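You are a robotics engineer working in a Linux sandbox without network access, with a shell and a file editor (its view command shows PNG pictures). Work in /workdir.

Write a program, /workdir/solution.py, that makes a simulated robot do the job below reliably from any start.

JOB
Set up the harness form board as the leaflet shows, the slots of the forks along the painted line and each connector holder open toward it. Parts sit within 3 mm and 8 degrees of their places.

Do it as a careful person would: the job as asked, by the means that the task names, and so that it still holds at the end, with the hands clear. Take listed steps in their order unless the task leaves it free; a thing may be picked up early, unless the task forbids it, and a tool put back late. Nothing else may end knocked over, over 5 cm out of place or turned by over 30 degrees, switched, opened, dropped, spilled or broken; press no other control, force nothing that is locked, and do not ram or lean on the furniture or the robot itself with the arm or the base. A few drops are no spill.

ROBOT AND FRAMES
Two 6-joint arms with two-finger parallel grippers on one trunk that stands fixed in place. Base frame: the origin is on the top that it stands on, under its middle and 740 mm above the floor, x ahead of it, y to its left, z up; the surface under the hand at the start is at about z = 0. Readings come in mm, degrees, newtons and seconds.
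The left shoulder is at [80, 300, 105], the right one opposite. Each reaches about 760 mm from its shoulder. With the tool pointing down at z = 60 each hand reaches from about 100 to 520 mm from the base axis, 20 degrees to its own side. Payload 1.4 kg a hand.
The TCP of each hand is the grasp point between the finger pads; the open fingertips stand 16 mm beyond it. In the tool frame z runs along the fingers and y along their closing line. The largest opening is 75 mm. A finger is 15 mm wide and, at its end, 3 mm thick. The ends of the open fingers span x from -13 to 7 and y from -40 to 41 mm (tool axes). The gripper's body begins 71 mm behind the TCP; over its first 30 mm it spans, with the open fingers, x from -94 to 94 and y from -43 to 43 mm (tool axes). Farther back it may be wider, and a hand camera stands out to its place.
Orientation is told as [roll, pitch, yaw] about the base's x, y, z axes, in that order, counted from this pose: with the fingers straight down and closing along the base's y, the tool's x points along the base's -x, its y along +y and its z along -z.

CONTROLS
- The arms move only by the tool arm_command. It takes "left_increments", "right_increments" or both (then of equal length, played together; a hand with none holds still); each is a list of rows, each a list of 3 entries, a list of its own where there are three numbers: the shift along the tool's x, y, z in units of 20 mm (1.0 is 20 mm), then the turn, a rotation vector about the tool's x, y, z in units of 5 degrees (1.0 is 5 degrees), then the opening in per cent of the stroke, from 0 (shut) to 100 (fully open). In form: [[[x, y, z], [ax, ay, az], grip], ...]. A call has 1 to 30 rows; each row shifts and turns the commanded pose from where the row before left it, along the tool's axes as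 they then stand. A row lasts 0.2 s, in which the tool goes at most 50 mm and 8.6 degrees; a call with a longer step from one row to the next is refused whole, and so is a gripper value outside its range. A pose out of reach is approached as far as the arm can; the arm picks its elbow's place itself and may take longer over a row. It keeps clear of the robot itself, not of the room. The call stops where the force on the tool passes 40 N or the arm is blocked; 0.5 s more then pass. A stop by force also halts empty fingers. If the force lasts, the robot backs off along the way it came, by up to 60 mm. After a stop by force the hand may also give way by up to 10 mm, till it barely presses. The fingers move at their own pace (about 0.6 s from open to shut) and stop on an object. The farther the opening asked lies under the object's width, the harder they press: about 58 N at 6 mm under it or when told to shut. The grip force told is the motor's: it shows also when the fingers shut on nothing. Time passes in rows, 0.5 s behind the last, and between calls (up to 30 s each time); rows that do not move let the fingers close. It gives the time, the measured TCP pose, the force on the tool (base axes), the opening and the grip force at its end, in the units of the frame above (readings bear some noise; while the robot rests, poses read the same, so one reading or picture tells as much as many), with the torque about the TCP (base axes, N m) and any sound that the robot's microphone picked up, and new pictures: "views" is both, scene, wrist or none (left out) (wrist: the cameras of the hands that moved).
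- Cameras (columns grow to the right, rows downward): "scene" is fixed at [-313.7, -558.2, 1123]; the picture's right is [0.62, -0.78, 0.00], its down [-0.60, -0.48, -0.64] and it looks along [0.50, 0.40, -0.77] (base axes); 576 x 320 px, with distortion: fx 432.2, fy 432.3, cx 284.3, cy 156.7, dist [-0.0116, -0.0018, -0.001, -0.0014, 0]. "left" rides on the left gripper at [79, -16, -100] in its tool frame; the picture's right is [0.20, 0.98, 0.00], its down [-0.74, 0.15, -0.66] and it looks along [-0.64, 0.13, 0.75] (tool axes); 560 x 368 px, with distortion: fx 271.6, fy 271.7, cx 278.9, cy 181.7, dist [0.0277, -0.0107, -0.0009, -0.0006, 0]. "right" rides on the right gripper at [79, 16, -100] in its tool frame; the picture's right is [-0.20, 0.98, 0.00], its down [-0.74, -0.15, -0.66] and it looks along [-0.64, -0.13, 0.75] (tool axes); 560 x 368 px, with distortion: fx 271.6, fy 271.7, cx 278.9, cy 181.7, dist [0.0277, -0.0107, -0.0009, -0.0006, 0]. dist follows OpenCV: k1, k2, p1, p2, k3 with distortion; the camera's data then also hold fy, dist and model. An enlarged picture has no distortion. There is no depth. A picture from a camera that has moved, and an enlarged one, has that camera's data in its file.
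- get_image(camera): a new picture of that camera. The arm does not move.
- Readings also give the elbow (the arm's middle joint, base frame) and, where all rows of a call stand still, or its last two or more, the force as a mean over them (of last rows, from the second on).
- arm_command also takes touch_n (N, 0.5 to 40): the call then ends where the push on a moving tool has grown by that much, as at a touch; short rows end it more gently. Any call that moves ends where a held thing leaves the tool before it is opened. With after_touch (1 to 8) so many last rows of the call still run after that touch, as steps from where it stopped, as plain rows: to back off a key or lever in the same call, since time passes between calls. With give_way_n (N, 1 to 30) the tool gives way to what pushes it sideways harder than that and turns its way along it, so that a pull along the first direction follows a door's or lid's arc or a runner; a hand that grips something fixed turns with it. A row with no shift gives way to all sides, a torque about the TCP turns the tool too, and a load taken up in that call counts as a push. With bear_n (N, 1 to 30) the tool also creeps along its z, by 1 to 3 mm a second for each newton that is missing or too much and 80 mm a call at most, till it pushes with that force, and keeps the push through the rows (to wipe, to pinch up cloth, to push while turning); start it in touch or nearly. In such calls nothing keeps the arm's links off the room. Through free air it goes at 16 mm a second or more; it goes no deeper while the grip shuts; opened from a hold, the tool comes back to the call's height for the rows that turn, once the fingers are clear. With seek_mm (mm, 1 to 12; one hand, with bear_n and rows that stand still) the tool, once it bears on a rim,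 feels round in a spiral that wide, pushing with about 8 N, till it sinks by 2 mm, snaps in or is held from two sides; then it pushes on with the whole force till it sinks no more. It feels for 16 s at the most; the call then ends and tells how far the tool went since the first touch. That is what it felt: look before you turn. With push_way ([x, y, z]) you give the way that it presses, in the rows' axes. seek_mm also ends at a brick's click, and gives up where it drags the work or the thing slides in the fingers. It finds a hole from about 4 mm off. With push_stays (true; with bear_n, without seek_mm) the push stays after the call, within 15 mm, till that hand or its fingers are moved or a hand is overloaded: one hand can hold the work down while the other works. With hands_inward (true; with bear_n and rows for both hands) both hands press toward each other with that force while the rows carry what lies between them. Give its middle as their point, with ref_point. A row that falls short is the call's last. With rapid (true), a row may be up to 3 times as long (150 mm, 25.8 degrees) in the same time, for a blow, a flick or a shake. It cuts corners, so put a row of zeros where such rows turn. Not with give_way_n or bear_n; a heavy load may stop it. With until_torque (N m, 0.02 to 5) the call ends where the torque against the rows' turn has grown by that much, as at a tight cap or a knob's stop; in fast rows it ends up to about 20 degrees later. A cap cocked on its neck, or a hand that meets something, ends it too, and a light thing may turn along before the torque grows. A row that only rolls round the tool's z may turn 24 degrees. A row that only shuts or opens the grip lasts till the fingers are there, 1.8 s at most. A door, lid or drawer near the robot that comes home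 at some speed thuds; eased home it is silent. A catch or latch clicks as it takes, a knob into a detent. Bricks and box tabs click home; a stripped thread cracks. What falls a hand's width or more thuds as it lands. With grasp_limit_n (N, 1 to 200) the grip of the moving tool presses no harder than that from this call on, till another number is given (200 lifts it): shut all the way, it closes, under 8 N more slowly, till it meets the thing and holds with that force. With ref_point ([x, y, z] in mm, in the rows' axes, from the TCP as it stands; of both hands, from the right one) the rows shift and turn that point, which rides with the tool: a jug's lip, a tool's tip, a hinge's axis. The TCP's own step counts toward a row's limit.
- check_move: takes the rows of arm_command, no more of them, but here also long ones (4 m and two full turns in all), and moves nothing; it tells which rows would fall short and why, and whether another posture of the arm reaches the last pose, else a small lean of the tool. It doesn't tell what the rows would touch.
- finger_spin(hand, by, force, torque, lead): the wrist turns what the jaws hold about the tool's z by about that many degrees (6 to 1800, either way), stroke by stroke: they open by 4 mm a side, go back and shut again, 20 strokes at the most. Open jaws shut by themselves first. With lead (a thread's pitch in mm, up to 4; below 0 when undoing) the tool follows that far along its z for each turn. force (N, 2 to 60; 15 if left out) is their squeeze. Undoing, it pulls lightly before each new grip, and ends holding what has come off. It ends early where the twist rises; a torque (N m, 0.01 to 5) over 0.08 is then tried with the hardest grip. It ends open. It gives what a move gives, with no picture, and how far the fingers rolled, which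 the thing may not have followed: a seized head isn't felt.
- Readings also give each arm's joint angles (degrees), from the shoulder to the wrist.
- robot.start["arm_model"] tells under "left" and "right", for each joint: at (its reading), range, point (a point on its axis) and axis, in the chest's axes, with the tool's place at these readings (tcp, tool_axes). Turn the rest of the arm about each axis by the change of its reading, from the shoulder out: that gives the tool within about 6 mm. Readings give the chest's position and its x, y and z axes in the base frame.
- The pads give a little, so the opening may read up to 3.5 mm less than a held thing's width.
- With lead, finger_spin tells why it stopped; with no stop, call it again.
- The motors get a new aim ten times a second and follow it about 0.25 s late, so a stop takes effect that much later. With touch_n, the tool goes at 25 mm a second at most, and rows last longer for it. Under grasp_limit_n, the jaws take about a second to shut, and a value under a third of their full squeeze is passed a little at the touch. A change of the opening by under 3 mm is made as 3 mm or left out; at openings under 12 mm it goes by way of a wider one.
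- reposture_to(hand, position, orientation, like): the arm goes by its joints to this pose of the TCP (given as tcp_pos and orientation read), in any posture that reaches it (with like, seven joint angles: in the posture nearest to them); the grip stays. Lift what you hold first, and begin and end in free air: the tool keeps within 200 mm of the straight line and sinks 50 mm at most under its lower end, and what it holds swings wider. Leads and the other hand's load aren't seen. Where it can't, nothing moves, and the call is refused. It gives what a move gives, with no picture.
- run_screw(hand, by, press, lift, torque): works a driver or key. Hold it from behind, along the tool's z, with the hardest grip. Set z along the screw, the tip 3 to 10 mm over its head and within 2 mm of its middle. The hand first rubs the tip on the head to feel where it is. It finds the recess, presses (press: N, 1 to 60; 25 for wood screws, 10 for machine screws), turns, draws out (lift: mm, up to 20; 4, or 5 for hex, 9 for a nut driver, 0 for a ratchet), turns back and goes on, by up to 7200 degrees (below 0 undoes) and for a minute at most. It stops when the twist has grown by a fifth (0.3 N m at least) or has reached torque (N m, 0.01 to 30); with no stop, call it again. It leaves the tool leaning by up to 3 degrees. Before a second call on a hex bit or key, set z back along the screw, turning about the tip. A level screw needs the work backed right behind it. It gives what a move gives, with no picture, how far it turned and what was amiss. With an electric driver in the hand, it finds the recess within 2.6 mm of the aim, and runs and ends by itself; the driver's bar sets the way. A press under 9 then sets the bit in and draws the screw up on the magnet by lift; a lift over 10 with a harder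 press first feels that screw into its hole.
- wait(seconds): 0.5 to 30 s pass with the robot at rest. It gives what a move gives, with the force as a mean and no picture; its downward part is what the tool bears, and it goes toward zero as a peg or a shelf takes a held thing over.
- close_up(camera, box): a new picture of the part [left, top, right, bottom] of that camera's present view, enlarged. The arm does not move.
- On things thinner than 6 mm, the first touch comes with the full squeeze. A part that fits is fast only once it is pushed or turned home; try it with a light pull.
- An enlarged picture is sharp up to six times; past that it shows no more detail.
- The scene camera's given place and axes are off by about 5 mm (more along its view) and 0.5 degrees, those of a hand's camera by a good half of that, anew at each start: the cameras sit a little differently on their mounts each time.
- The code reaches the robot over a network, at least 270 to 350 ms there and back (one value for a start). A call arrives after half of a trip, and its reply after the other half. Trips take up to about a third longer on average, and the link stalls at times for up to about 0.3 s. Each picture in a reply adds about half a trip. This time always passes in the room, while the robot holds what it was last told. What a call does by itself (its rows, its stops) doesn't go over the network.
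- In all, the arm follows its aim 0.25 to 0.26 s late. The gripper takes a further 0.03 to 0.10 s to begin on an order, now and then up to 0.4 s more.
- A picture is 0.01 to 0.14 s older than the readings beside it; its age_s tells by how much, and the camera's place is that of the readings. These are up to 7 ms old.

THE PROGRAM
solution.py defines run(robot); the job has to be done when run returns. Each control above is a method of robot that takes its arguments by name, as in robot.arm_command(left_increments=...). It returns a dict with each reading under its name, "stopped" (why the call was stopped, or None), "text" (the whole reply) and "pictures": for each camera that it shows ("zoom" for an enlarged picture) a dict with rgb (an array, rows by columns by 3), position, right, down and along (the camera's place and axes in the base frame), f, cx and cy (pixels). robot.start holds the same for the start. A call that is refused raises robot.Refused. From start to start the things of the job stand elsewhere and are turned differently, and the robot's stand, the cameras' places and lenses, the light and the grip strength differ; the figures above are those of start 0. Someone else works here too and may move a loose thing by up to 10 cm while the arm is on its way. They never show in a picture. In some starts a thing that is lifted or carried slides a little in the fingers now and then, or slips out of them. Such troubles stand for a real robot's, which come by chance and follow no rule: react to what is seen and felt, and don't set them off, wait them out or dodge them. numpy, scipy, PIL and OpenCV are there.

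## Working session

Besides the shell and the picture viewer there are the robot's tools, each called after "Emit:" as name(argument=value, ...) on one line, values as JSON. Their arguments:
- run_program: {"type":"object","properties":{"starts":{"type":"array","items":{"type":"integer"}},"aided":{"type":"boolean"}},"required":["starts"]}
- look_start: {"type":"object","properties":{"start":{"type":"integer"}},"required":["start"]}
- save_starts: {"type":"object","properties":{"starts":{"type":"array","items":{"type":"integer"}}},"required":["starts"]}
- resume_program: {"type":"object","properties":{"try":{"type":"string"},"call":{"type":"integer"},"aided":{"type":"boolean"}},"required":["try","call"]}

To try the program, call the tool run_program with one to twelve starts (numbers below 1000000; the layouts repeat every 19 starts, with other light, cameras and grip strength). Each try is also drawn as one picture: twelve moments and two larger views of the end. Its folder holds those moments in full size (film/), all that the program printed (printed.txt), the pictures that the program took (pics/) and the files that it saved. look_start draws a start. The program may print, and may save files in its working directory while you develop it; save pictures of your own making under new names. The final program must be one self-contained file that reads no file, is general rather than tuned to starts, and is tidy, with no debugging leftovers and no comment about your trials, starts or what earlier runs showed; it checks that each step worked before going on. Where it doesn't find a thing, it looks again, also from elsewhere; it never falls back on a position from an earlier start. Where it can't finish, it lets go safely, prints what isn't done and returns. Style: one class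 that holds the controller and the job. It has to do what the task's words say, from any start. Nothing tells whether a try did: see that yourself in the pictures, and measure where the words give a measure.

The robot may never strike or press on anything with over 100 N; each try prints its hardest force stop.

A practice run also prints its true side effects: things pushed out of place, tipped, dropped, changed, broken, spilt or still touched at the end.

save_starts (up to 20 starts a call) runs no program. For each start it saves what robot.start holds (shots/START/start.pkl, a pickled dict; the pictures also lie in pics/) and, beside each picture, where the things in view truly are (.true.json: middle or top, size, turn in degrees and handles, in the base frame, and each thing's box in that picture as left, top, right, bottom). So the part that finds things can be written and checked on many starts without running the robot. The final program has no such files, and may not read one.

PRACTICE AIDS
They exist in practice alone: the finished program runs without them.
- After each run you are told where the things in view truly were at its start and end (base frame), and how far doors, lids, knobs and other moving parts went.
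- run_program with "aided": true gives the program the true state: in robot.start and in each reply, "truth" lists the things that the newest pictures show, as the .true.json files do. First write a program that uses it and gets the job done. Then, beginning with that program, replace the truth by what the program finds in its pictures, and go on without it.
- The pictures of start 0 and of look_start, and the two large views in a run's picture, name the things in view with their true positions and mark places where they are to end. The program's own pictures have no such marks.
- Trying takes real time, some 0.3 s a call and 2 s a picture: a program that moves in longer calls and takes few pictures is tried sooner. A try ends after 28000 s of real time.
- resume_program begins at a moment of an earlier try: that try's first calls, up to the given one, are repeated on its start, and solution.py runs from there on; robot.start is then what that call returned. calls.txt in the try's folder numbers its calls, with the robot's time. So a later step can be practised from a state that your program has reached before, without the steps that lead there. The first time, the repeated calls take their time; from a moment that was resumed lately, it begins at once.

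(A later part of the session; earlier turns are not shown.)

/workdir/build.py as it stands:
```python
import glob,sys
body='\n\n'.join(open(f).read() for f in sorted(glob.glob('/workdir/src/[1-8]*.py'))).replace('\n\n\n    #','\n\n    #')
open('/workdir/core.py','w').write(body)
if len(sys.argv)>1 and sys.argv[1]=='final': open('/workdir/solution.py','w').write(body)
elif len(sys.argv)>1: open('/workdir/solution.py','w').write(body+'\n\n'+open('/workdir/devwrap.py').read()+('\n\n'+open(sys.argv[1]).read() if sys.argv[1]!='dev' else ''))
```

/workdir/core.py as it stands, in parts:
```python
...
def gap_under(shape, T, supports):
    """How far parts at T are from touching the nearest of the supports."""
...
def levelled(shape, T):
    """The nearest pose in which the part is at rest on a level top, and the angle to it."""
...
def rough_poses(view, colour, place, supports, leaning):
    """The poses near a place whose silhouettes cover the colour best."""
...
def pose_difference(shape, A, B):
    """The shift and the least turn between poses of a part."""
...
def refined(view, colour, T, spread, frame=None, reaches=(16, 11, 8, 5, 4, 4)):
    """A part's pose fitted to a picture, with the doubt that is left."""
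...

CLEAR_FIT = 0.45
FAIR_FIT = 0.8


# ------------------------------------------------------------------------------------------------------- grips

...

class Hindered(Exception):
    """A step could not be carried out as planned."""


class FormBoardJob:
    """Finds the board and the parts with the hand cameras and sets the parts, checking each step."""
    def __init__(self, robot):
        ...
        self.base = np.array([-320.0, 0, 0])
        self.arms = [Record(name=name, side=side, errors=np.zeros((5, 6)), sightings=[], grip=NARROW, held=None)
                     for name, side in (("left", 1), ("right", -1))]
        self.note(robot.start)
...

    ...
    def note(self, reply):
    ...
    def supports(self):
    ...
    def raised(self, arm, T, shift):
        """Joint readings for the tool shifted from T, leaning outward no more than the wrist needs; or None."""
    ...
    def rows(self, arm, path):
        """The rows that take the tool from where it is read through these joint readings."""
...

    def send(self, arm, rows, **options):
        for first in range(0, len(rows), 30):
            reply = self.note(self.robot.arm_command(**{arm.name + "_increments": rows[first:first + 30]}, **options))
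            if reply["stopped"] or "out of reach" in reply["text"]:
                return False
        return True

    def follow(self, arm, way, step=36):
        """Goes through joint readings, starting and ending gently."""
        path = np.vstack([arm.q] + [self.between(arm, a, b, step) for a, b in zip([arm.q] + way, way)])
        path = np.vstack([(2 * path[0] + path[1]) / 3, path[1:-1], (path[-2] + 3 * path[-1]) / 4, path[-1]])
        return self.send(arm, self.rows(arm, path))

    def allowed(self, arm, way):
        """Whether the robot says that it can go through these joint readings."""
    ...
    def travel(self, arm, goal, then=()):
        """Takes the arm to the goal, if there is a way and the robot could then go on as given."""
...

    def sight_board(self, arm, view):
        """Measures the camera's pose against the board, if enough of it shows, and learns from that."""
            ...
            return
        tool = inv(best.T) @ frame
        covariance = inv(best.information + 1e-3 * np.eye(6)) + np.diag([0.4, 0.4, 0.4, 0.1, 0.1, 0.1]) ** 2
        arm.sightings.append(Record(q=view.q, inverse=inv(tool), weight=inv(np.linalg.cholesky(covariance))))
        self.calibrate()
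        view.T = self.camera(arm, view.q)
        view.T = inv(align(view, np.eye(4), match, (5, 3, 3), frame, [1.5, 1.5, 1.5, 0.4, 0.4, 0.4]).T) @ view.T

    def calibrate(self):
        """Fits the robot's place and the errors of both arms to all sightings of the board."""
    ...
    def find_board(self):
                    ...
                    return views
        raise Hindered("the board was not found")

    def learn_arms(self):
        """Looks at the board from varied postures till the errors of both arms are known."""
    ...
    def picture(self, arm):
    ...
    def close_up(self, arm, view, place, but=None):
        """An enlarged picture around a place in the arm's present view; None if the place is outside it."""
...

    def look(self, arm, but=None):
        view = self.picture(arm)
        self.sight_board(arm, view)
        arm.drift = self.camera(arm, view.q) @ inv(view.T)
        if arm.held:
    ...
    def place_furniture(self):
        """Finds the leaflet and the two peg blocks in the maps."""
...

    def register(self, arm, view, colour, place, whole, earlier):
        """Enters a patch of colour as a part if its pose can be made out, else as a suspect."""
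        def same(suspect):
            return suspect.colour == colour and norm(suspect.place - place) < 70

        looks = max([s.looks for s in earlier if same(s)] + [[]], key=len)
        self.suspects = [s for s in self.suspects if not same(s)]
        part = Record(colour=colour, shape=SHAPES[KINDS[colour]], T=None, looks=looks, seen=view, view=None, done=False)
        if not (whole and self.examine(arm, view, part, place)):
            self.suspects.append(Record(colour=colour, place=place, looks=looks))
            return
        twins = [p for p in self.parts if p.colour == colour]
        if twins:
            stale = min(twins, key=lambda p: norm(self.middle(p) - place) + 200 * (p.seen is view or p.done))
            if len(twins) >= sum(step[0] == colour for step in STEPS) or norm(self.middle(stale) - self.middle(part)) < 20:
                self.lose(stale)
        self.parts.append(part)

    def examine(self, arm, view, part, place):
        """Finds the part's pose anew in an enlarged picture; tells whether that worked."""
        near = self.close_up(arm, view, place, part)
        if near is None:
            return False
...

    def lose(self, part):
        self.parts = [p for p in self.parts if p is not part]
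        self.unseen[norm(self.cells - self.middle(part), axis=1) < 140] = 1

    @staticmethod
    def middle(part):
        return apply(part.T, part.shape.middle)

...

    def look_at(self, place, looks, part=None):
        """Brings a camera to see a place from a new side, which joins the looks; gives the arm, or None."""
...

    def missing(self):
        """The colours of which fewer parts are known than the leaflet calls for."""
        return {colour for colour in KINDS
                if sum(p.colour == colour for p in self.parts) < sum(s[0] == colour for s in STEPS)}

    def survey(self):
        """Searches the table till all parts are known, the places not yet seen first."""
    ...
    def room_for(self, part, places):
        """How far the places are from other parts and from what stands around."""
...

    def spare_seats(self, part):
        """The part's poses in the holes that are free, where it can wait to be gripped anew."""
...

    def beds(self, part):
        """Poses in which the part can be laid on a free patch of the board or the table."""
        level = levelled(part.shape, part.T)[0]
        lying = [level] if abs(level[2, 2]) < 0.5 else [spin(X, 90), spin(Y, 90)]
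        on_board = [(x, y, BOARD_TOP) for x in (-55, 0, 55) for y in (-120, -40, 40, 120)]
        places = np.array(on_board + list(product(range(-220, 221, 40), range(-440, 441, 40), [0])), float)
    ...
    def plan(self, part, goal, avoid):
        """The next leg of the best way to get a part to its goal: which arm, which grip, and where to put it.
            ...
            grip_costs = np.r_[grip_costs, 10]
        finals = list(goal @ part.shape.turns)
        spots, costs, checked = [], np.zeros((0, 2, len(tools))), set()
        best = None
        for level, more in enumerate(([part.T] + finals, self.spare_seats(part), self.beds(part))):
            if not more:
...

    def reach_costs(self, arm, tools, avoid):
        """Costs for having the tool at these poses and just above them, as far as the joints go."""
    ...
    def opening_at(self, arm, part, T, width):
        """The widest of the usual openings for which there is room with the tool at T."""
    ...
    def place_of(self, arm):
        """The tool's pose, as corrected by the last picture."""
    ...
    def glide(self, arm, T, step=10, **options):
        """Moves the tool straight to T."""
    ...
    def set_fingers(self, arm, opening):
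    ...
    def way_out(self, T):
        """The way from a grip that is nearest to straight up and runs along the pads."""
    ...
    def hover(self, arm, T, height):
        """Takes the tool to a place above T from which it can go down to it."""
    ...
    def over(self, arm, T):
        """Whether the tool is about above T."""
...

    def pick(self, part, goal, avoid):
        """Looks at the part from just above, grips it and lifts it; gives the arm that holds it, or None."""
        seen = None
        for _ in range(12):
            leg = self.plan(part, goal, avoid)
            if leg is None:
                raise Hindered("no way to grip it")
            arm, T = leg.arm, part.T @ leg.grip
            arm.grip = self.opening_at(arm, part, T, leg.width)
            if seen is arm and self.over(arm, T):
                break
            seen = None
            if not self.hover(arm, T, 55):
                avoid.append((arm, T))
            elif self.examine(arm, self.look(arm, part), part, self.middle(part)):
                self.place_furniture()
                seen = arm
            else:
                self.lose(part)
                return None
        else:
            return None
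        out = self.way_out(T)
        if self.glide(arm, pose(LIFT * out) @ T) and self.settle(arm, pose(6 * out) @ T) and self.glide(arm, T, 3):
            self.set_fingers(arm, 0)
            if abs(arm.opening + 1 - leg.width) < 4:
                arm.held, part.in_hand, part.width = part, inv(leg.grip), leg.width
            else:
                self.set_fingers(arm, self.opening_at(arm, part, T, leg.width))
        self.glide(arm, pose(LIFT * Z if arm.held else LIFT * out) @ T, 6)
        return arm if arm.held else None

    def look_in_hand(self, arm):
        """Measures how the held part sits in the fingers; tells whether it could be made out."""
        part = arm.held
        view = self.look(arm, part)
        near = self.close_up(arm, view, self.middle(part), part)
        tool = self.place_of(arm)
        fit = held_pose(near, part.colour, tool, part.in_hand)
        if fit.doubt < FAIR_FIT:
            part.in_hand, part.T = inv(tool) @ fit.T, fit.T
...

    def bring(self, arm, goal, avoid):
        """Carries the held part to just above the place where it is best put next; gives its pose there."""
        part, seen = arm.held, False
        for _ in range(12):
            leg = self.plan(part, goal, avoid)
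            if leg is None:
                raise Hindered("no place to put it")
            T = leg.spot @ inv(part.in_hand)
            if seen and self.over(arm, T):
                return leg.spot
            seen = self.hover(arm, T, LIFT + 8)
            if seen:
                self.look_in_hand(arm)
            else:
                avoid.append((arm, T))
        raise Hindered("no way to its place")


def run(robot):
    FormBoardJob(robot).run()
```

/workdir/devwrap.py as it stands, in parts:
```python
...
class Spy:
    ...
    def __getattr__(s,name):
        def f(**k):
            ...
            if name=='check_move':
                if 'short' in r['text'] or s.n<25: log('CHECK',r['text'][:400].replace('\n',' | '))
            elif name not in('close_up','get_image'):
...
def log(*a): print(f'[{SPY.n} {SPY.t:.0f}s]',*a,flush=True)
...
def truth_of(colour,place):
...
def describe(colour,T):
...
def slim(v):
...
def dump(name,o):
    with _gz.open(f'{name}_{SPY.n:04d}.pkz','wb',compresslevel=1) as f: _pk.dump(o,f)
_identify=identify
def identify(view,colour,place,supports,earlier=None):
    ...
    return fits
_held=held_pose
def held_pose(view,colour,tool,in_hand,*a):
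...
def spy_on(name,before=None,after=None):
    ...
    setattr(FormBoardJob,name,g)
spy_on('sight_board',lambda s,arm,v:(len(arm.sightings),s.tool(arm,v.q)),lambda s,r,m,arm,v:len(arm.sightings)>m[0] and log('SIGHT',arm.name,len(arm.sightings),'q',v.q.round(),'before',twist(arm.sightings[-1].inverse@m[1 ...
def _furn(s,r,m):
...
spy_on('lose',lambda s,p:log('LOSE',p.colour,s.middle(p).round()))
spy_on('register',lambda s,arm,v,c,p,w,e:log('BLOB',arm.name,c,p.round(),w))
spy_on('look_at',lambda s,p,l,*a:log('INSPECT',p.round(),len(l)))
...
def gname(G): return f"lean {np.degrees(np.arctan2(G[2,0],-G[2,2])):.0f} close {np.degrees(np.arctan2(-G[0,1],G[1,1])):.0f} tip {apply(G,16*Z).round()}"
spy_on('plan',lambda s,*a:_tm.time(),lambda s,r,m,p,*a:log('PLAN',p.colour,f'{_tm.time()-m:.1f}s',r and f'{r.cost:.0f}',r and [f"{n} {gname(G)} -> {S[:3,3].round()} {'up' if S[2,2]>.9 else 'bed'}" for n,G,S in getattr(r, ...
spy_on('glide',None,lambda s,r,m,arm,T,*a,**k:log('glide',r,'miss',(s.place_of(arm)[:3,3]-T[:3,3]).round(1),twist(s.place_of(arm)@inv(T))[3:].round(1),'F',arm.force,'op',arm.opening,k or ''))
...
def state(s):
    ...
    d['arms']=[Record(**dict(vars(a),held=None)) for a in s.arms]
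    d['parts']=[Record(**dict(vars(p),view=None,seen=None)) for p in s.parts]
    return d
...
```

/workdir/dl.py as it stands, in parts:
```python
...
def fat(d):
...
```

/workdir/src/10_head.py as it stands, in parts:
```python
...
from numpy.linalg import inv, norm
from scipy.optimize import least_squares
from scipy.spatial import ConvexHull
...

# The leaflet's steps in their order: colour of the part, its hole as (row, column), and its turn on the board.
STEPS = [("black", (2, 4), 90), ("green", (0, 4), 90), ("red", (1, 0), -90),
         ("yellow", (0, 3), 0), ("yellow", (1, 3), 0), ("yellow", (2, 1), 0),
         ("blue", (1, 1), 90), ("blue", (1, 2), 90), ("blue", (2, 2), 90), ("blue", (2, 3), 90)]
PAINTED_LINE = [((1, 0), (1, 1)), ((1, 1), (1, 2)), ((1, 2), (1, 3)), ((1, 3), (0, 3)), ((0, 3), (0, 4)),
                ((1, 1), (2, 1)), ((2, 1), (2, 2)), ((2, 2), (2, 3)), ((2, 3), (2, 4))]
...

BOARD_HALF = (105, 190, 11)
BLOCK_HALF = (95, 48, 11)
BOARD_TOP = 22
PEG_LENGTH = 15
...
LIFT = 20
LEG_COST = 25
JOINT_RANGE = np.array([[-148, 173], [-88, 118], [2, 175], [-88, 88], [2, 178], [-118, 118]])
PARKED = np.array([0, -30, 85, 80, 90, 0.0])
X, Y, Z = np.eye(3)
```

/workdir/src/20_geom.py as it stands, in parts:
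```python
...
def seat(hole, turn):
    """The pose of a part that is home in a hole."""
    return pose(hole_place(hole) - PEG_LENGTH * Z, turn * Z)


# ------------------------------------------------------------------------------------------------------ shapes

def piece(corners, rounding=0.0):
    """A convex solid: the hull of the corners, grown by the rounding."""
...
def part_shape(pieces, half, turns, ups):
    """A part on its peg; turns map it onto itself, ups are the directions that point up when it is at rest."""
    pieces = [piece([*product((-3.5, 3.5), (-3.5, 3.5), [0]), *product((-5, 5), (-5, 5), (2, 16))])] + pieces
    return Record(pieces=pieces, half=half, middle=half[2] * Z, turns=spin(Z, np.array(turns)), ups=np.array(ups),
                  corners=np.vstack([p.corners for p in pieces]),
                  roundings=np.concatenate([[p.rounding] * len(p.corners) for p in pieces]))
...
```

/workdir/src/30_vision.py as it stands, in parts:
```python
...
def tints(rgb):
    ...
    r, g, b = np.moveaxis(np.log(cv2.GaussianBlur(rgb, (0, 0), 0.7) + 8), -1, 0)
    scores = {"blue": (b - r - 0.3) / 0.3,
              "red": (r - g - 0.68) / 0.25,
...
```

View /workdir/start0/pics/000_scene.png

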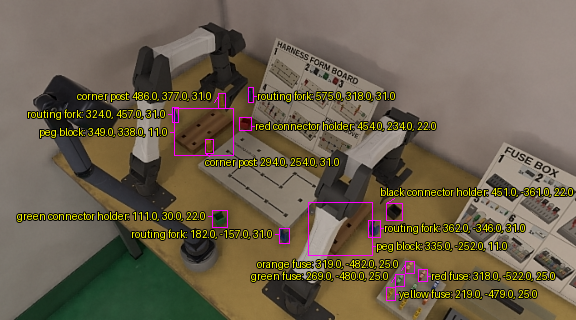

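```bash
cd /workdir && cat > t5.py <<'E'
from dl import *
A=[];b=[]
for f in sorted(glob.glob('runs/01[1-9]*/id_*')+glob.glob('runs/01[1-9]*/held_*')):
    d=load(f); t=d['truth']
    if t is None or d['doubt']>.7: continue
    sh=SHAPES[KINDS[d['colour']]]; m=apply(d['T'],sh.middle); e=m-t['w']; r=m-d['view']['T'][:3,3]
    if norm(e)>8: continue
    print(f[5:],d['colour'],m.round(),e.round(1),r.round(),(100*e@r/(r@r)).round(2))
    for k in range(3): A.append([r[k],k==2]); b.append(e[k])
x=np.linalg.lstsq(np.array(A,float),np.array(b),rcond=None); print(x[0]*(100,1),np.std(np.array(A)@x[0]-b),np.std(b))
ims=[]
for f in ['id_0123','id_0162','id_0198','held_0100','held_0139','held_0175']:
    d=load(f'runs/014_start0/{f}.pkz'); v=fat(d['view']); im=draw(v,d['colour'],d['T'])
    for u in pixels(v,apply(inv(v.T),BOARD_EDGES[0])): cv2.circle(im,tuple((u*16).astype(int)),24,(255,0,0),-1,shift=4)
    for h in product(range(3),range(5)):
        cv2.polylines(im,[(16*pixels(v,apply(inv(v.T),hole_place(h)+5*np.array([X+Y,X-Y,-X-Y,Y-X])))).astype(np.int32)],True,(0,255,0),1,shift=4)
    ims.append(im)
lib.sheet(ims,3,f=1)
E
python t5.py
```

```text
014_start0/held_0100.pkz black [ -70. -153.   60.] [0.4 1.2 0.4] [  18.   80. -117.] 0.29
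014_start0/held_0117.pkz black [ -69. -155.   27.] [ 1.   0.9 -0.4] [  18.   77. -121.] 0.63
014_start0/held_0139.pkz yellow [ 69. -77.  67.] [1.2 0.8 1.2] [  98.   38. -107.] 0.13
014_start0/held_0157.pkz yellow [ 71. -78.  36.] [1.5 0.9 0.1] [  99.   33. -109.] 0.76
014_start0/held_0175.pkz blue [ 0. 76. 71.] [-0.   1.3  0.8] [ 17. 104. -88.] 0.29
014_start0/held_0193.pkz blue [ 0. 78. 37.] [-0.   0.8  0.9] [ 18. 104. -87.] 0.03
014_start0/id_0025.pkz yellow [-33. 210.  32.] [ 0.  -0.1  1.4] [  88.   -1. -273.] -0.46
014_start0/id_0049.pkz black [ 141. -400.   21.] [ 2.5  0.9 -1. ] [ 161.    7. -145.] 1.16
014_start0/id_0053.pkz yellow [ 239. -298.   28.] [ 0.9  1.8 -3.3] [ 119.  114. -136.] 1.67
014_start0/id_0057.pkz blue [  50. -388.   32.] [0.9 0.7 0.8] [  73.   92. -155.] 0.01
014_start0/id_0063.pkz green [-210.  -20.   22.] [ 0.3 -1.3 -0.3] [ -93. -146. -168.] 0.36
014_start0/id_0067.pkz red [131. 195.  22.] [ 3.1  1.8 -0.2] [ 127.   76. -122.] 1.53
014_start0/id_0068.pkz yellow [159. 341.  30.] [ 3.   3.3 -1.1] [ 155.  221. -114.] 1.53
014_start0/id_0072.pkz blue [ -7. 414.  32.] [1.3 0.8 0.8] [  61.  148. -127.] 0.22
014_start0/id_0073.pkz blue [249. 280.  32.] [ 2.1 -0.6  1.1] [ 316.   13. -127.] 0.45
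014_start0/id_0082.pkz blue [-134. -201.   29.] [ 1.5  2.8 -1.9] [  26.  137. -158.] 1.64
014_start0/id_0086.pkz black [ 139. -402.   20.] [ 0.8 -0.5 -1.6] [ -32.  -81. -172.] 0.76
014_start0/id_0123.pkz black [ -69. -155.   27.] [ 1.1  0.7 -0.5] [  17.   77. -176.] 0.42
014_start0/id_0127.pkz yellow [ 238. -297.   32.] [0.3 2.9 1.3] [ 107.   -7. -159.] -0.54
014_start0/id_0162.pkz yellow [ 71. -78.  35.] [ 1.   0.1 -0.5] [  98.   34. -166.] 0.51
014_start0/id_0166.pkz blue [-132. -205.   29.] [ 3.  -0.9 -1.5] [ 109.  -23. -147.] 1.67
014_start0/id_0198.pkz blue [ 0. 79. 35.] [ 0.3  1.9 -0.8] [  18.  106. -145.] 1.0
[1.12 1.4 ] 1.00134509085134 1.2649778566172187
```

View /workdir/tmp/m.png

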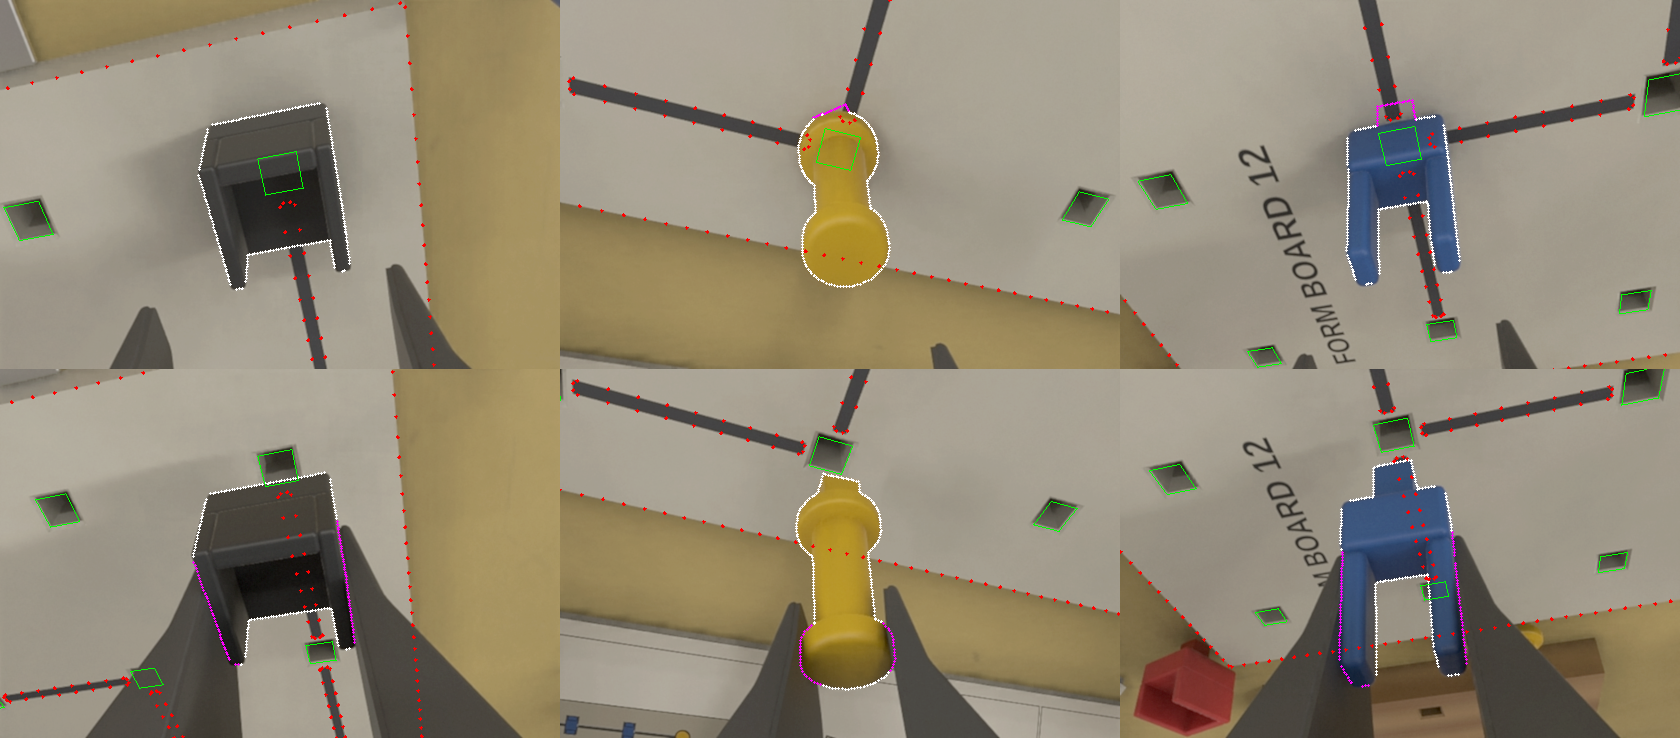

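```bash
cd /workdir && ls runs/014_start0 | grep -v pkz; cat > t6.py <<'E'
from dl import *
ims=[]
for f in sys.argv[1:]:
    d=load(f'runs/{f}.pkz'); v=fat(d.get('view',d)); im=draw(v,d.get('colour'),d['T'] if 'view' in d else None)
    edge(im,v.clutter>0,(255,0,0))
    for c,col in (('blue',(0,255,255)),('green',(0,255,0)),('black',(255,255,0)),('red',(255,128,255)),('yellow',(255,128,0))):
        if d.get('colour',c)==c: edge(im,(v.tints[c]>0)&(v.clutter==0),col)
    ims.append(text(im,f.split('start')[1]))
lib.sheet(ims,min(3,len(ims)),f=1 if len(ims)<3 else .8)
E
python t6.py 014_start0/raw_0098 014_start0/raw_0085
```

```text
calls.txt
film
film.png
pics
printed.txt
solution.pyTraceback (most recent call last):
  File "/workdir/t6.py", line 4, in <module>
    d=load(f'runs/{f}.pkz'); v=fat(d.get('view',d)); im=draw(v,d.get('colour'),d['T'] if 'view' in d else None)
  File "/workdir/dl.py", line 4, in load
    def load(f): return pickle.load(gzip.open(f))
                                    ~~~~~~~~~^^^
    binary_file = GzipFile(filename, gz_mode, compresslevel)
    fileobj = self.myfileobj = builtins.open(filename, mode or 'rb')
                               ~~~~~~~~~~~~~^^^^^^^^^^^^^^^^^^^^^^^^
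FileNotFoundError: [Errno 2] No such file or directory: 'runs/014_start0/raw_0098.pkz'
```

View /workdir/tmp/m.png

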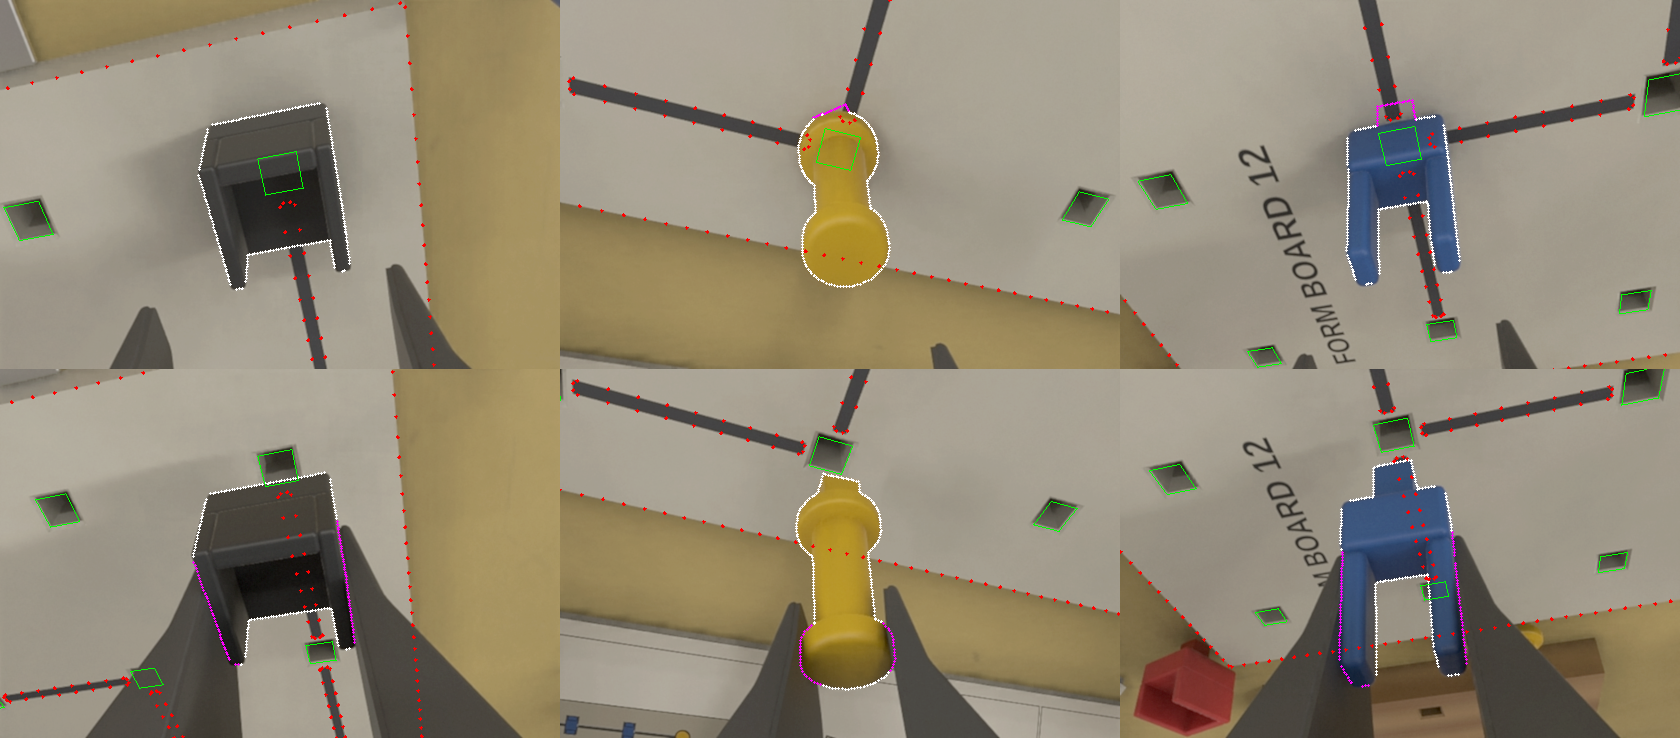

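```bash
cd /workdir && python t6.py 014_start0/raw_0099 014_start0/id_0099
```

```text
(no output)
```

View /workdir/tmp/m.png

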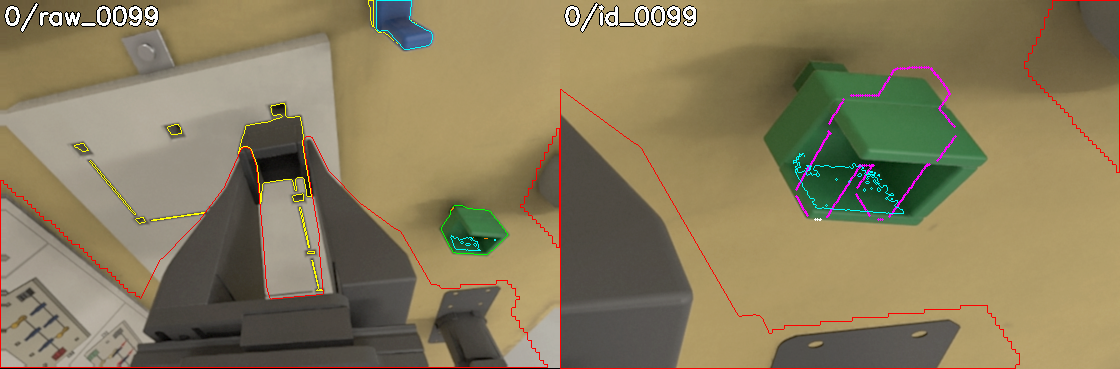

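```bash
cd /workdir && cat > e3.py <<'E'
from ed import *
sub(H,'''# The leaflet's steps in their order: colour of the part, its hole as (row, column), and its turn on the board.
STEPS = [("black", (2, 4), 90), ("green", (0, 4), 90), ("red", (1, 0), -90),
         ("yellow", (0, 3), 0), ("yellow", (1, 3), 0), ("yellow", (2, 1), 0),
         ("blue", (1, 1), 90), ("blue", (1, 2), 90), ("blue", (2, 2), 90), ("blue", (2, 3), 90)]
''','''# The leaflet's steps in their order: the parts' colour, their turn on the board, and their holes as (row, column).
STEPS = {"black": (90, [(2, 4)]), "green": (90, [(0, 4)]), "red": (-90, [(1, 0)]),
         "yellow": (0, [(0, 3), (1, 3), (2, 1)]),
         "blue": (90, [(1, 1), (1, 2), (2, 2), (2, 3)])}
HOLES = list(product(range(3), range(5)))
''')
sub(H,'BOARD_HALF = (105, 190, 11)','BOARD_HALF = (105, 190, 10)')
sub(H,'BOARD_TOP = 22','BOARD_TOP = 20')
sub(H,'LEG_COST = 25\n','LEG_COST = 25\nCLEAR_FIT, FAIR_FIT, CLEAR_LEAD = 0.45, 0.8, 0.25\n')
sub(P,'''

CLEAR_FIT = 0.45
FAIR_FIT = 0.8
''','')
sub(G,'''    pieces = [piece([*product((-3.5, 3.5), (-3.5, 3.5), [0]), *product((-5, 5), (-5, 5), (2, 16))])] + pieces
''','''    pieces = [piece([*product((-3.5, 3.5), (-3.5, 3.5), [0]), *product((-5, 5), (-5, 5), (2, 16))])] + pieces
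    pieces = [piece((p.corners - half[2] * Z) * 0.989 + half[2] * Z, p.rounding) for p in pieces]
''')
sub(G,'''    return pose(hole_place(hole) - PEG_LENGTH * Z, turn * Z)
''','''    return pose(hole_place(hole) - PEG_LENGTH * Z, turn * Z)


SEATS = np.array([seat(hole, turn) for hole in HOLES for turn in (0, 90, 180, 270)])
GOALS = {colour: [seat(hole, turn) for hole in holes] for colour, (turn, holes) in STEPS.items()}
''')
sub(V,'"blue": (b - r - 0.3) / 0.3,','"blue": np.minimum(b - r - 0.3, 2 * (b - g)) / 0.3,')
func(P,'identify','''
def alike(shape, A, B):
    shift, turn = pose_difference(shape, A, B)
    return (shift < 12) & (turn < 30)


def likeliest(part, fits):
    """The best of the fits, with its lead over all unlike ones; the lead that the part's last pose had counts on."""
    poses = np.array([fit.T for fit in fits])
    doubts = np.array([fit.doubt for fit in fits]) - part.lead * alike(part.shape, poses, part.T)
    best = fits[np.argmin(doubts)]
    best.lead = np.min(doubts[~alike(part.shape, poses, best.T)] - doubts.min(), initial=CLEAR_LEAD)
    return best


def identify(view, part, place, supports):
    """The likeliest pose of a part that shows near a place."""
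    shape, fits = part.shape, []

    def consider(T):
        fit = refined(view, part.colour, T, [6, 6, 6, 10, 10, 10])
        gap = gap_under(shape, fit.T, supports) / (3 + 0.02 * norm(place - view.T[:3, 3]))
        if seat_near(shape, fit.T) is None:
            fit.doubt += min(0.1 * gap ** 2, 1) + 0.1 * min(levelled(shape, fit.T)[1] / 10, 1) ** 2
        fits.append(fit)
        fits.sort(key=lambda f: f.doubt)

    consider(part.T)
    for leaning, count in ((False, 10), (True, 30)):
        tried = []
        for T in rough_poses(view, part.colour, place, supports, leaning):
            if not tried or pose_difference(shape, np.array(tried), T)[1].min() > 15:
                tried.append(T)
                consider(T)
            if len(tried) == count:
                break
        for T in fits[0].T @ spin(Z, np.arange(1, 4) * 90 / len(shape.turns)):
            consider(T)
        if fits[0].doubt < CLEAR_FIT:
            break
    return likeliest(part, fits)


def seat_near(shape, T):
    """The seat in which a part seen at T is home, or None."""
    shift, turn = pose_difference(shape, SEATS, T)
    best = np.argmin(shift + turn / 10)
    return SEATS[best] if shift[best] < 4.5 and T[2, 2] > 0.99 else None


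def at_rest(shape, T, eye, supports):
    """A pose seen from eye, put right by what bears the part: a hole or a level top."""
    level, angle = levelled(shape, T)
    if seat_near(shape, T) is not None:
        return seat_near(shape, T)
    T = level if angle < 4 else T
    way = unit(apply(T, shape.middle) - eye)
    return pose(way * np.clip(gap_under(shape, T, supports) / abs(way[2]), -4, 4)) @ T
''')
func(P,'held_pose','''
def held_pose(view, part, tool):
    """The likeliest pose of a part in the fingers, between which it may have slid or turned."""
    kind = KINDS[part.colour]
    spread = [4, 0.7, 4, 3, 10, 15] if kind == "post" else [4, 0.7, 4, 1.5, 10, 1.5]
    turns = {"post": (0, 22, 45, 67), "holder": (0, 90, 180, 270), "fork": (0,)}[kind]
    fits = []
    for slips in ([(0, 0, 0)], product((-6, 0, 6), (0, 7), (-20, 0, 20))):
        for (x, z, lean), turn in product(slips, turns):
            T = tool @ pose((x, 0, z), lean * Y) @ part.in_hand @ spin(Z, turn)
            fits.append(refined(view, part.colour, T, spread, tool))
        if min(fit.doubt for fit in fits) < CLEAR_FIT:
            break
    return likeliest(part, fits)
''')
sub(J,'''class Hindered(Exception):
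    """A step could not be carried out as planned."""


''','')
sub(J,'raise Hindered(','raise RuntimeError(')
sub(J,'''sightings=[], grip=NARROW, held=None)
                     for name''','''drift=np.eye(4), sightings=[],
                            grip=NARROW, held=None) for name''')
func(J,'send','''
    def send(self, arm, rows, **options):
        """Plays rows; tells whether they ran to their end, and raises if the held part is gone."""
        for first in range(0, len(rows), 30):
            reply = self.note(self.robot.arm_command(**{arm.name + "_increments": rows[first:first + 30]}, **options))
            if arm.held and arm.opening < 6:
                part, arm.held, arm.grip = arm.held, None, NARROW
                part.T = pose(apply(self.tool(arm) @ part.in_hand, part.shape.middle) * (1, 1, 0))
                self.lose(part)
                raise RuntimeError("a part slipped out of the fingers")
            if reply["stopped"] or "out of reach" in reply["text"]:
                return False
        return True
''')
func(J,'register','''
    def register(self, arm, view, colour, place, whole, earlier):
        """Enters a patch of colour as a part if its pose can be made out, else as a suspect."""
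        def same(suspect):
            return suspect.colour == colour and norm(suspect.place - place) < 70

        looks = max([s.looks for s in earlier if same(s)] + [[]], key=len)
        self.suspects = [s for s in self.suspects if not same(s)]
        shape = SHAPES[KINDS[colour]]
        part = Record(colour=colour, shape=shape, T=pose(place - shape.middle), lead=0, seen=view)
        if not (whole and self.examine(arm, view, part)):
            self.suspects.append(Record(colour=colour, place=place, looks=looks))
            return
        twins = [p for p in self.parts if p.colour == colour and p is not arm.held]
        if twins:
            gaps = np.array([norm(self.middle(p) - self.middle(part)) for p in twins])
            if gaps.min() < 15:
                self.forget(twins[np.argmin(gaps)])
            elif colour not in self.missing():
                self.lose(twins[np.argmin(gaps + [500 * (p.seen is view or self.is_home(p)) for p in twins])])
        self.parts.append(part)
''')
func(J,'examine','''
    def examine(self, arm, view, part):
        """Finds the part's pose anew in an enlarged picture; tells whether that worked."""
        near = self.close_up(arm, view, self.middle(part), part)
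        if near is None:
            return False
        fit = identify(near, part, self.middle(part), self.supports())
        if fit.doubt < FAIR_FIT:
            part.T, part.lead = at_rest(part.shape, fit.T, view.T[:3, 3], self.supports()), fit.lead
        return fit.doubt < FAIR_FIT

    def forget(self, part):
        self.parts = [p for p in self.parts if p is not part]
''')
func(J,'lose','''
    def lose(self, part):
        """Strikes a part off the list and marks the table around its last place as unseen."""
        self.forget(part)
        self.suspects.append(Record(colour=part.colour, place=self.middle(part), looks=[]))
        self.unseen[norm(self.cells - self.middle(part), axis=1) < 140] = 5
''')
func(J,'missing','''
    def missing(self):
        """The colours of which fewer parts are known than the leaflet calls for."""
        return {colour for colour in GOALS if sum(p.colour == colour for p in self.parts) < len(GOALS[colour])}
''')
sub(J,'''    def look(self, arm, but=None):
        view = self.picture(arm)
        self.sight_board(arm, view)
''','''    def look(self, arm, but=None, learn=True):
        view = self.picture(arm)
        self.sight_board(arm, view, learn)
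''')
sub(J,'def sight_board(self, arm, view):','def sight_board(self, arm, view, learn=True):')
sub(J,'''        tool = inv(best.T) @ frame
        covariance = inv(best.information + 1e-3 * np.eye(6)) + np.diag([0.4, 0.4, 0.4, 0.1, 0.1, 0.1]) ** 2
        arm.sightings.append(Record(q=view.q, inverse=inv(tool), weight=inv(np.linalg.cholesky(covariance))))
        self.calibrate()
''','''        if learn:
            covariance = inv(best.information + 1e-3 * np.eye(6)) + np.diag([0.4, 0.4, 0.4, 0.1, 0.1, 0.1]) ** 2
            arm.sightings.append(Record(q=view.q, inverse=inv(frame) @ best.T, weight=inv(np.linalg.cholesky(covariance))))
            self.calibrate()
''')
func(K,'spare_seats','''
    def free_seats(self, part, seats):
        """Those of the seats that no other part stands in or lies over."""
        return [T for T, room in zip(seats, self.room_for(part, apply(seats, 25 * Z))) if room > 22]

    @staticmethod
    def is_at(part, goal):
        shift, turn = pose_difference(part.shape, part.T, goal)
        return shift < 0.1 and turn < 0.1

    def is_home(self, part):
        return any(self.is_at(part, goal) for goal in GOALS[part.colour])

    def open_goals(self, colour):
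        return [goal for goal in GOALS[colour] if not any(p.colour == colour and self.is_at(p, goal) for p in self.parts)]
''')
sub(K,'''    def beds(self, part):
        """Poses in which the part can be laid on a free patch of the board or the table."""
        level = levelled(part.shape, part.T)[0]
        lying = [level] if abs(level[2, 2]) < 0.5 else [spin(X, 90), spin(Y, 90)]
''','''    def beds(self, part, lying):
        """Poses in which the part lies in one of the given ways on a free patch of the board or the table."""
''')
sub(K,'''        finals = list(goal @ part.shape.turns)
''','''        finals = self.free_seats(part, goal @ part.shape.turns)
        if not finals:
            return None
        rest = levelled(part.shape, part.T)[0]
        beds = self.beds(part, [rest] if abs(rest[2, 2]) < 0.5 else [spin(X, 90), spin(Y, 90)])
''')
sub(K,'self.spare_seats(part), self.beds(part))','self.free_seats(part, SEATS), beds)')
sub(K,'''    def reach_costs(self''','''    def next_move(self, colour, avoid):
        """The part to move next and where to: one of this colour to its place, or else one that is in the way."""
        goals = self.open_goals(colour)
        loose = [p for p in self.parts if not self.is_home(p)]
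        own = [p for p in loose if p.colour == colour]
        if not own:
            return None
        legs = [[self.plan(part, goal, avoid) for goal in goals] for part in own]
        costs = np.array([[leg.cost if leg else 1000 for leg in row] for row in legs])
        row, column = min(zip(*linear_sum_assignment(costs)), key=lambda pair: costs[pair])
        if legs[row][column]:
            return own[row], goals[column]
        places = np.array([self.middle(p) for p in own] + [goal[:3, 3] for goal in goals])

        def distance(T):
            return norm(places - T[:3, 3], axis=1).min()

        for part in sorted(loose, key=lambda p: distance(p.T)):
            for spare in sorted(self.free_seats(part, SEATS), key=distance)[-4:]:
                if distance(part.T) < 110 < distance(spare) and self.plan(part, spare, avoid):
                    return part, spare
        return None

    def reach_costs(self''')
sub(H,'import least_squares','import least_squares, linear_sum_assignment')
func(K,'settle','''
    def approach(self, arm, T, way, heights, tolerance):
        """Nears T along a way by steps, each of which makes up for what the soft joints left over before."""
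        for height in heights:
            if not self.glide(arm, pose(height * way) @ T):
                return False
        for _ in range(4):
            miss = self.place_of(arm)[:3, 3] - T[:3, 3]
            miss -= (miss @ way) * way
            if norm(miss) < tolerance:
                break
            self.glide(arm, pose(heights[-1] * way + 0.3 * miss) @ T)
        return norm(miss) < 3
''')
func(K,'pick','''
    def pick(self, part, goal, avoid):
        """Looks at the part from just above, grips it and lifts it."""
        seen = None
        for _ in range(12):
            leg = self.plan(part, goal, avoid)
            if leg is None:
                break
            arm, T = leg.arm, part.T @ leg.grip
            arm.grip = self.opening_at(arm, part, T, leg.width)
            if seen is arm and self.over(arm, T):
                return self.take(arm, part, leg, avoid)
            seen = None
            if not self.hover(arm, T, 55):
                avoid.append((arm, T))
            elif self.examine(arm, self.look(arm, part), part):
                self.place_furniture()
                seen = arm
            else:
                avoid.append((arm, T))
                self.lose(part)
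                break

    def take(self, arm, part, leg, avoid):
        """Goes down from above the part, shuts the fingers and rises; they hold it if they stop at its width."""
        T, opening = part.T @ leg.grip, arm.grip
        out = self.way_out(T)
        self.rise(arm, T, 42)
        if self.approach(arm, T, out, (LIFT, 8), 1.5) and self.approach(arm, T, out, (3, 0), 3):
            self.set_fingers(arm, 0)
            if abs(arm.opening + 1 - leg.width) < 4:
                arm.held, part.in_hand, part.width = part, inv(leg.grip), leg.width
                self.glide(arm, pose((LIFT + 2) * Z) @ T, 6)
                return
        avoid.append((arm, T))
        self.set_fingers(arm, opening)
        self.withdraw(arm, T)

    def rise(self, arm, T, height):
        """Moves the tool from near T to a height above it, if the wrist allows that."""
        above = self.raised(arm, arm.drift @ T, height * self.way_out(T))
        if above is not None:
            self.follow(arm, [above], 15)

    def withdraw(self, arm, T):
        self.glide(arm, pose(LIFT * self.way_out(T)) @ T, 6)
        self.rise(arm, T, 55)
''')
func(K,'look_in_hand','''
    def look_in_hand(self, arm, learn=True):
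        """Measures how the held part sits in the fingers; tells whether it could be made out."""
        part = arm.held
        view = self.look(arm, part, learn)
        near = self.close_up(arm, view, self.middle(part), part)
        tool = self.place_of(arm)
        fit = held_pose(near, part, tool)
        if fit.doubt < FAIR_FIT:
            part.in_hand, part.T, part.lead = inv(tool) @ fit.T, fit.T, fit.lead
        return fit.doubt < FAIR_FIT
''')
func(K,'bring','''
    def bring(self, arm, goal, avoid):
        """Carries the held part to just above the place where it is best put next; gives its pose there, or None."""
        part, seen = arm.held, False
        for _ in range(12):
            leg = self.plan(part, goal, avoid)
            if leg is None:
                break
            T = leg.spot @ inv(part.in_hand)
            if seen and self.over(arm, T):
                return leg.spot
            seen = self.hover(arm, T, LIFT + 10)
            if seen:
                self.look_in_hand(arm)
            else:
                avoid.append((arm, T))
        return None

    def insert(self, arm, spot):
        """Lowers the held part's peg into the hole under it; tells whether it went home."""
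        part = arm.held
        T = spot @ inv(part.in_hand)
        if not self.approach(arm, T, Z, (LIFT + 2, PEG_LENGTH + 3), 0.7):
            return False
        self.glide(arm, pose(-4 * Z) @ T, 2.5, touch_n=10)
        if self.place_of(arm)[2, 3] > T[2, 3] + 3:
            down = -self.place_of(arm)[2, :3]
            self.send(arm, self.rows(arm, [arm.q] * 3), bear_n=20, seek_mm=4, push_way=down.tolist())
        self.look_in_hand(arm, learn=False)
        return seat_near(part.shape, part.T) is not None

    def put(self, arm, goal, avoid):
        """Puts the held part in its hole, or where it can be gripped better, and checks how it stands."""
        part = arm.held
        for attempt in range(6):
            spot = self.bring(arm, goal, avoid)
            if spot is None:
                break
            T = spot @ inv(part.in_hand)
            if self.lower(arm, T) if seat_near(part.shape, spot) is None else self.insert(arm, spot):
                self.release(arm, spot)
                self.confirm(arm, part)
                return
            self.glide(arm, pose((LIFT + 2) * Z) @ T, 6)
            if attempt % 3 == 2:
                avoid.append((arm, T))
        self.lay_down(arm)
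        self.confirm(arm, part)

    def lower(self, arm, T):
        """Lowers the held part till it rests on what is under it; tells whether that is at T."""
        self.approach(arm, T, Z, (LIFT, 8), 3)
        self.glide(arm, pose(-2 * Z) @ T, 2, touch_n=6)
        return self.place_of(arm)[2, 3] < T[2, 3] + 4

    def lay_down(self, arm):
        """Gets rid of the held part on a free patch nearby, whichever way it hangs in the fingers."""
        part = arm.held
        beds = self.beds(part, [spin(Y, 180) @ part.in_hand, spin(Y, 155) @ part.in_hand])
        costs = self.reach_costs(arm, np.reshape(beds, (-1, 4, 4)) @ inv(part.in_hand), [])
        for i in np.argsort(costs)[:min(12, np.isfinite(costs).sum())]:
            T = beds[i] @ inv(part.in_hand)
            if self.hover(arm, T, LIFT + 10):
                self.lower(arm, T)
                break
        self.release(arm, self.place_of(arm) @ part.in_hand)

    def release(self, arm, spot):
        part, arm.held = arm.held, None
        part.T, T = spot, spot @ inv(part.in_hand)
        self.set_fingers(arm, self.opening_at(arm, part, T, part.width))
        self.withdraw(arm, T)

    def confirm(self, arm, part):
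        """Looks at a part till its pose is beyond doubt, from other sides if need be."""
        looks, found = [], False
        for attempt in range(4):
            if attempt:
                arm = self.look_at(self.middle(part), looks)
            if arm and self.examine(arm, self.look(arm, part), part):
                found = True
                if part.lead >= CLEAR_LEAD or KINDS[part.colour] != "holder":
                    break
        if not found:
            self.lose(part)

    # ------------------------------------------------------------------------------------------------ the steps

    def set_parts(self, colour):
        """Carries out one step of the leaflet, starting afresh from what is seen after each mishap."""
        avoid = []
        for _ in range(6 + 5 * len(GOALS[colour])):
            try:
                for arm in self.arms:
                    if arm.held:
                        self.lay_down(arm)
                self.survey()
                move = self.open_goals(colour) and self.next_move(colour, avoid)
                if not move:
                    return
                self.pick(*move, avoid)
                for arm in self.arms:
                    if arm.held:
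                        self.put(arm, move[1], avoid)
            except (RuntimeError, self.robot.Refused) as mishap:
                print("Starting the step afresh:", mishap)

    def inspect(self):
        """Looks once more at every part that has been set."""
        waiting = [p for p in self.parts if self.is_home(p)]
        while waiting:
            first = waiting.pop(0)
            arm = self.look_at(self.middle(first), [])
            if arm:
                view = self.look(arm)
                waiting = [p for p in waiting if not (p.seen is view and self.examine(arm, view, p))]
                if not self.examine(arm, view, first):
                    self.confirm(None, first)

    def run(self):
        try:
            self.learn_arms()
            for _ in range(3):
                for colour in STEPS:
                    self.set_parts(colour)
                self.inspect()
                if not any(self.open_goals(colour) for colour in STEPS):
                    break
        except (RuntimeError, self.robot.Refused) as mishap:
            print("Stopped:", mishap)
        for arm in self.arms:
            if arm.held:
                self.lay_down(arm)
            self.travel(arm, PARKED)
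        for colour in STEPS:
            if self.open_goals(colour):
                print(f"Not done: {len(self.open_goals(colour))} {colour} {KINDS[colour]}(s) not set")
''')
sub(J,'def look_at(self, place, looks, part=None):','def look_at(self, place, looks):')
D='devwrap.py'
func(D,'identify','''
def identify(view,part,place,supports):
    t0=_tm.time(); f=_identify(view,part,place,supports); colour=part.colour
    log('ID',describe(colour,f.T),f'doubt {f.doubt:.2f} lead {f.lead:.2f}',np.array(getattr(f,'terms',0)),f'dist {norm(place-view.T[:3,3]):.0f} {_tm.time()-t0:.1f}s')
    dump('id',dict(view=slim(view),colour=colour,place=place,supports=supports,T=f.T,doubt=f.doubt,truth=truth_of(colour,place),T0=part.T,lead0=part.lead))
    return f
''')
func(D,'held_pose','''
def held_pose(view,part,tool):
    t0=_tm.time(); f=_held(view,part,tool); colour,in_hand=part.colour,part.in_hand
    log('HELD',colour,'change',twist(inv(tool@in_hand)@f.T).round(1),f'doubt {f.doubt:.2f} lead {f.lead:.2f}',np.array(getattr(f,'terms',0)),f'{_tm.time()-t0:.1f}s',describe(colour,f.T))
    dump('held',dict(view=slim(view),colour=colour,tool=tool,in_hand=in_hand,T=f.T,doubt=f.doubt,truth=truth_of(colour,apply(f.T,part.shape.middle)),T0=part.T,lead0=part.lead))
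    return f
''')
sub(D,"lambda s,arm,v:(len(arm.sightings),s.tool(arm,v.q)),lambda s,r,m,arm,v:","lambda s,arm,v,*a:(len(arm.sightings),s.tool(arm,v.q)),lambda s,r,m,arm,v,*a:")
sub(D,"spy_on('plan',lambda s,*a:_tm.time(),lambda s,r,m,p,*a:log(","QUIET=[]\nspy_on('next_move',lambda s,*a:(QUIET.append(1),_tm.time())[1],lambda s,r,m,c,*a:(QUIET.clear(),log('NEXT',c,f'{_tm.time()-m:.1f}s',r and (describe(r[0].colour,r[0].T),r[1][:2,3]))))\nfor _n in('insert','lower','lay_down','release','take','inspect'): spy_on(_n,None,lambda s,r,m,*a,_n=_n:log(_n.upper(),r,[x.name for x in s.arms if x.held]))\nspy_on('plan',lambda s,*a:_tm.time(),lambda s,r,m,p,*a:QUIET or log(")
sub(D,"if 'short' in r['text'] or s.n<25:","if 'short' in r['text']:")
sub(D,"view=None,seen=None","seen=None")
E
python e3.py && python build.py dev && python -c "import core"
```

```text
(no output)
```

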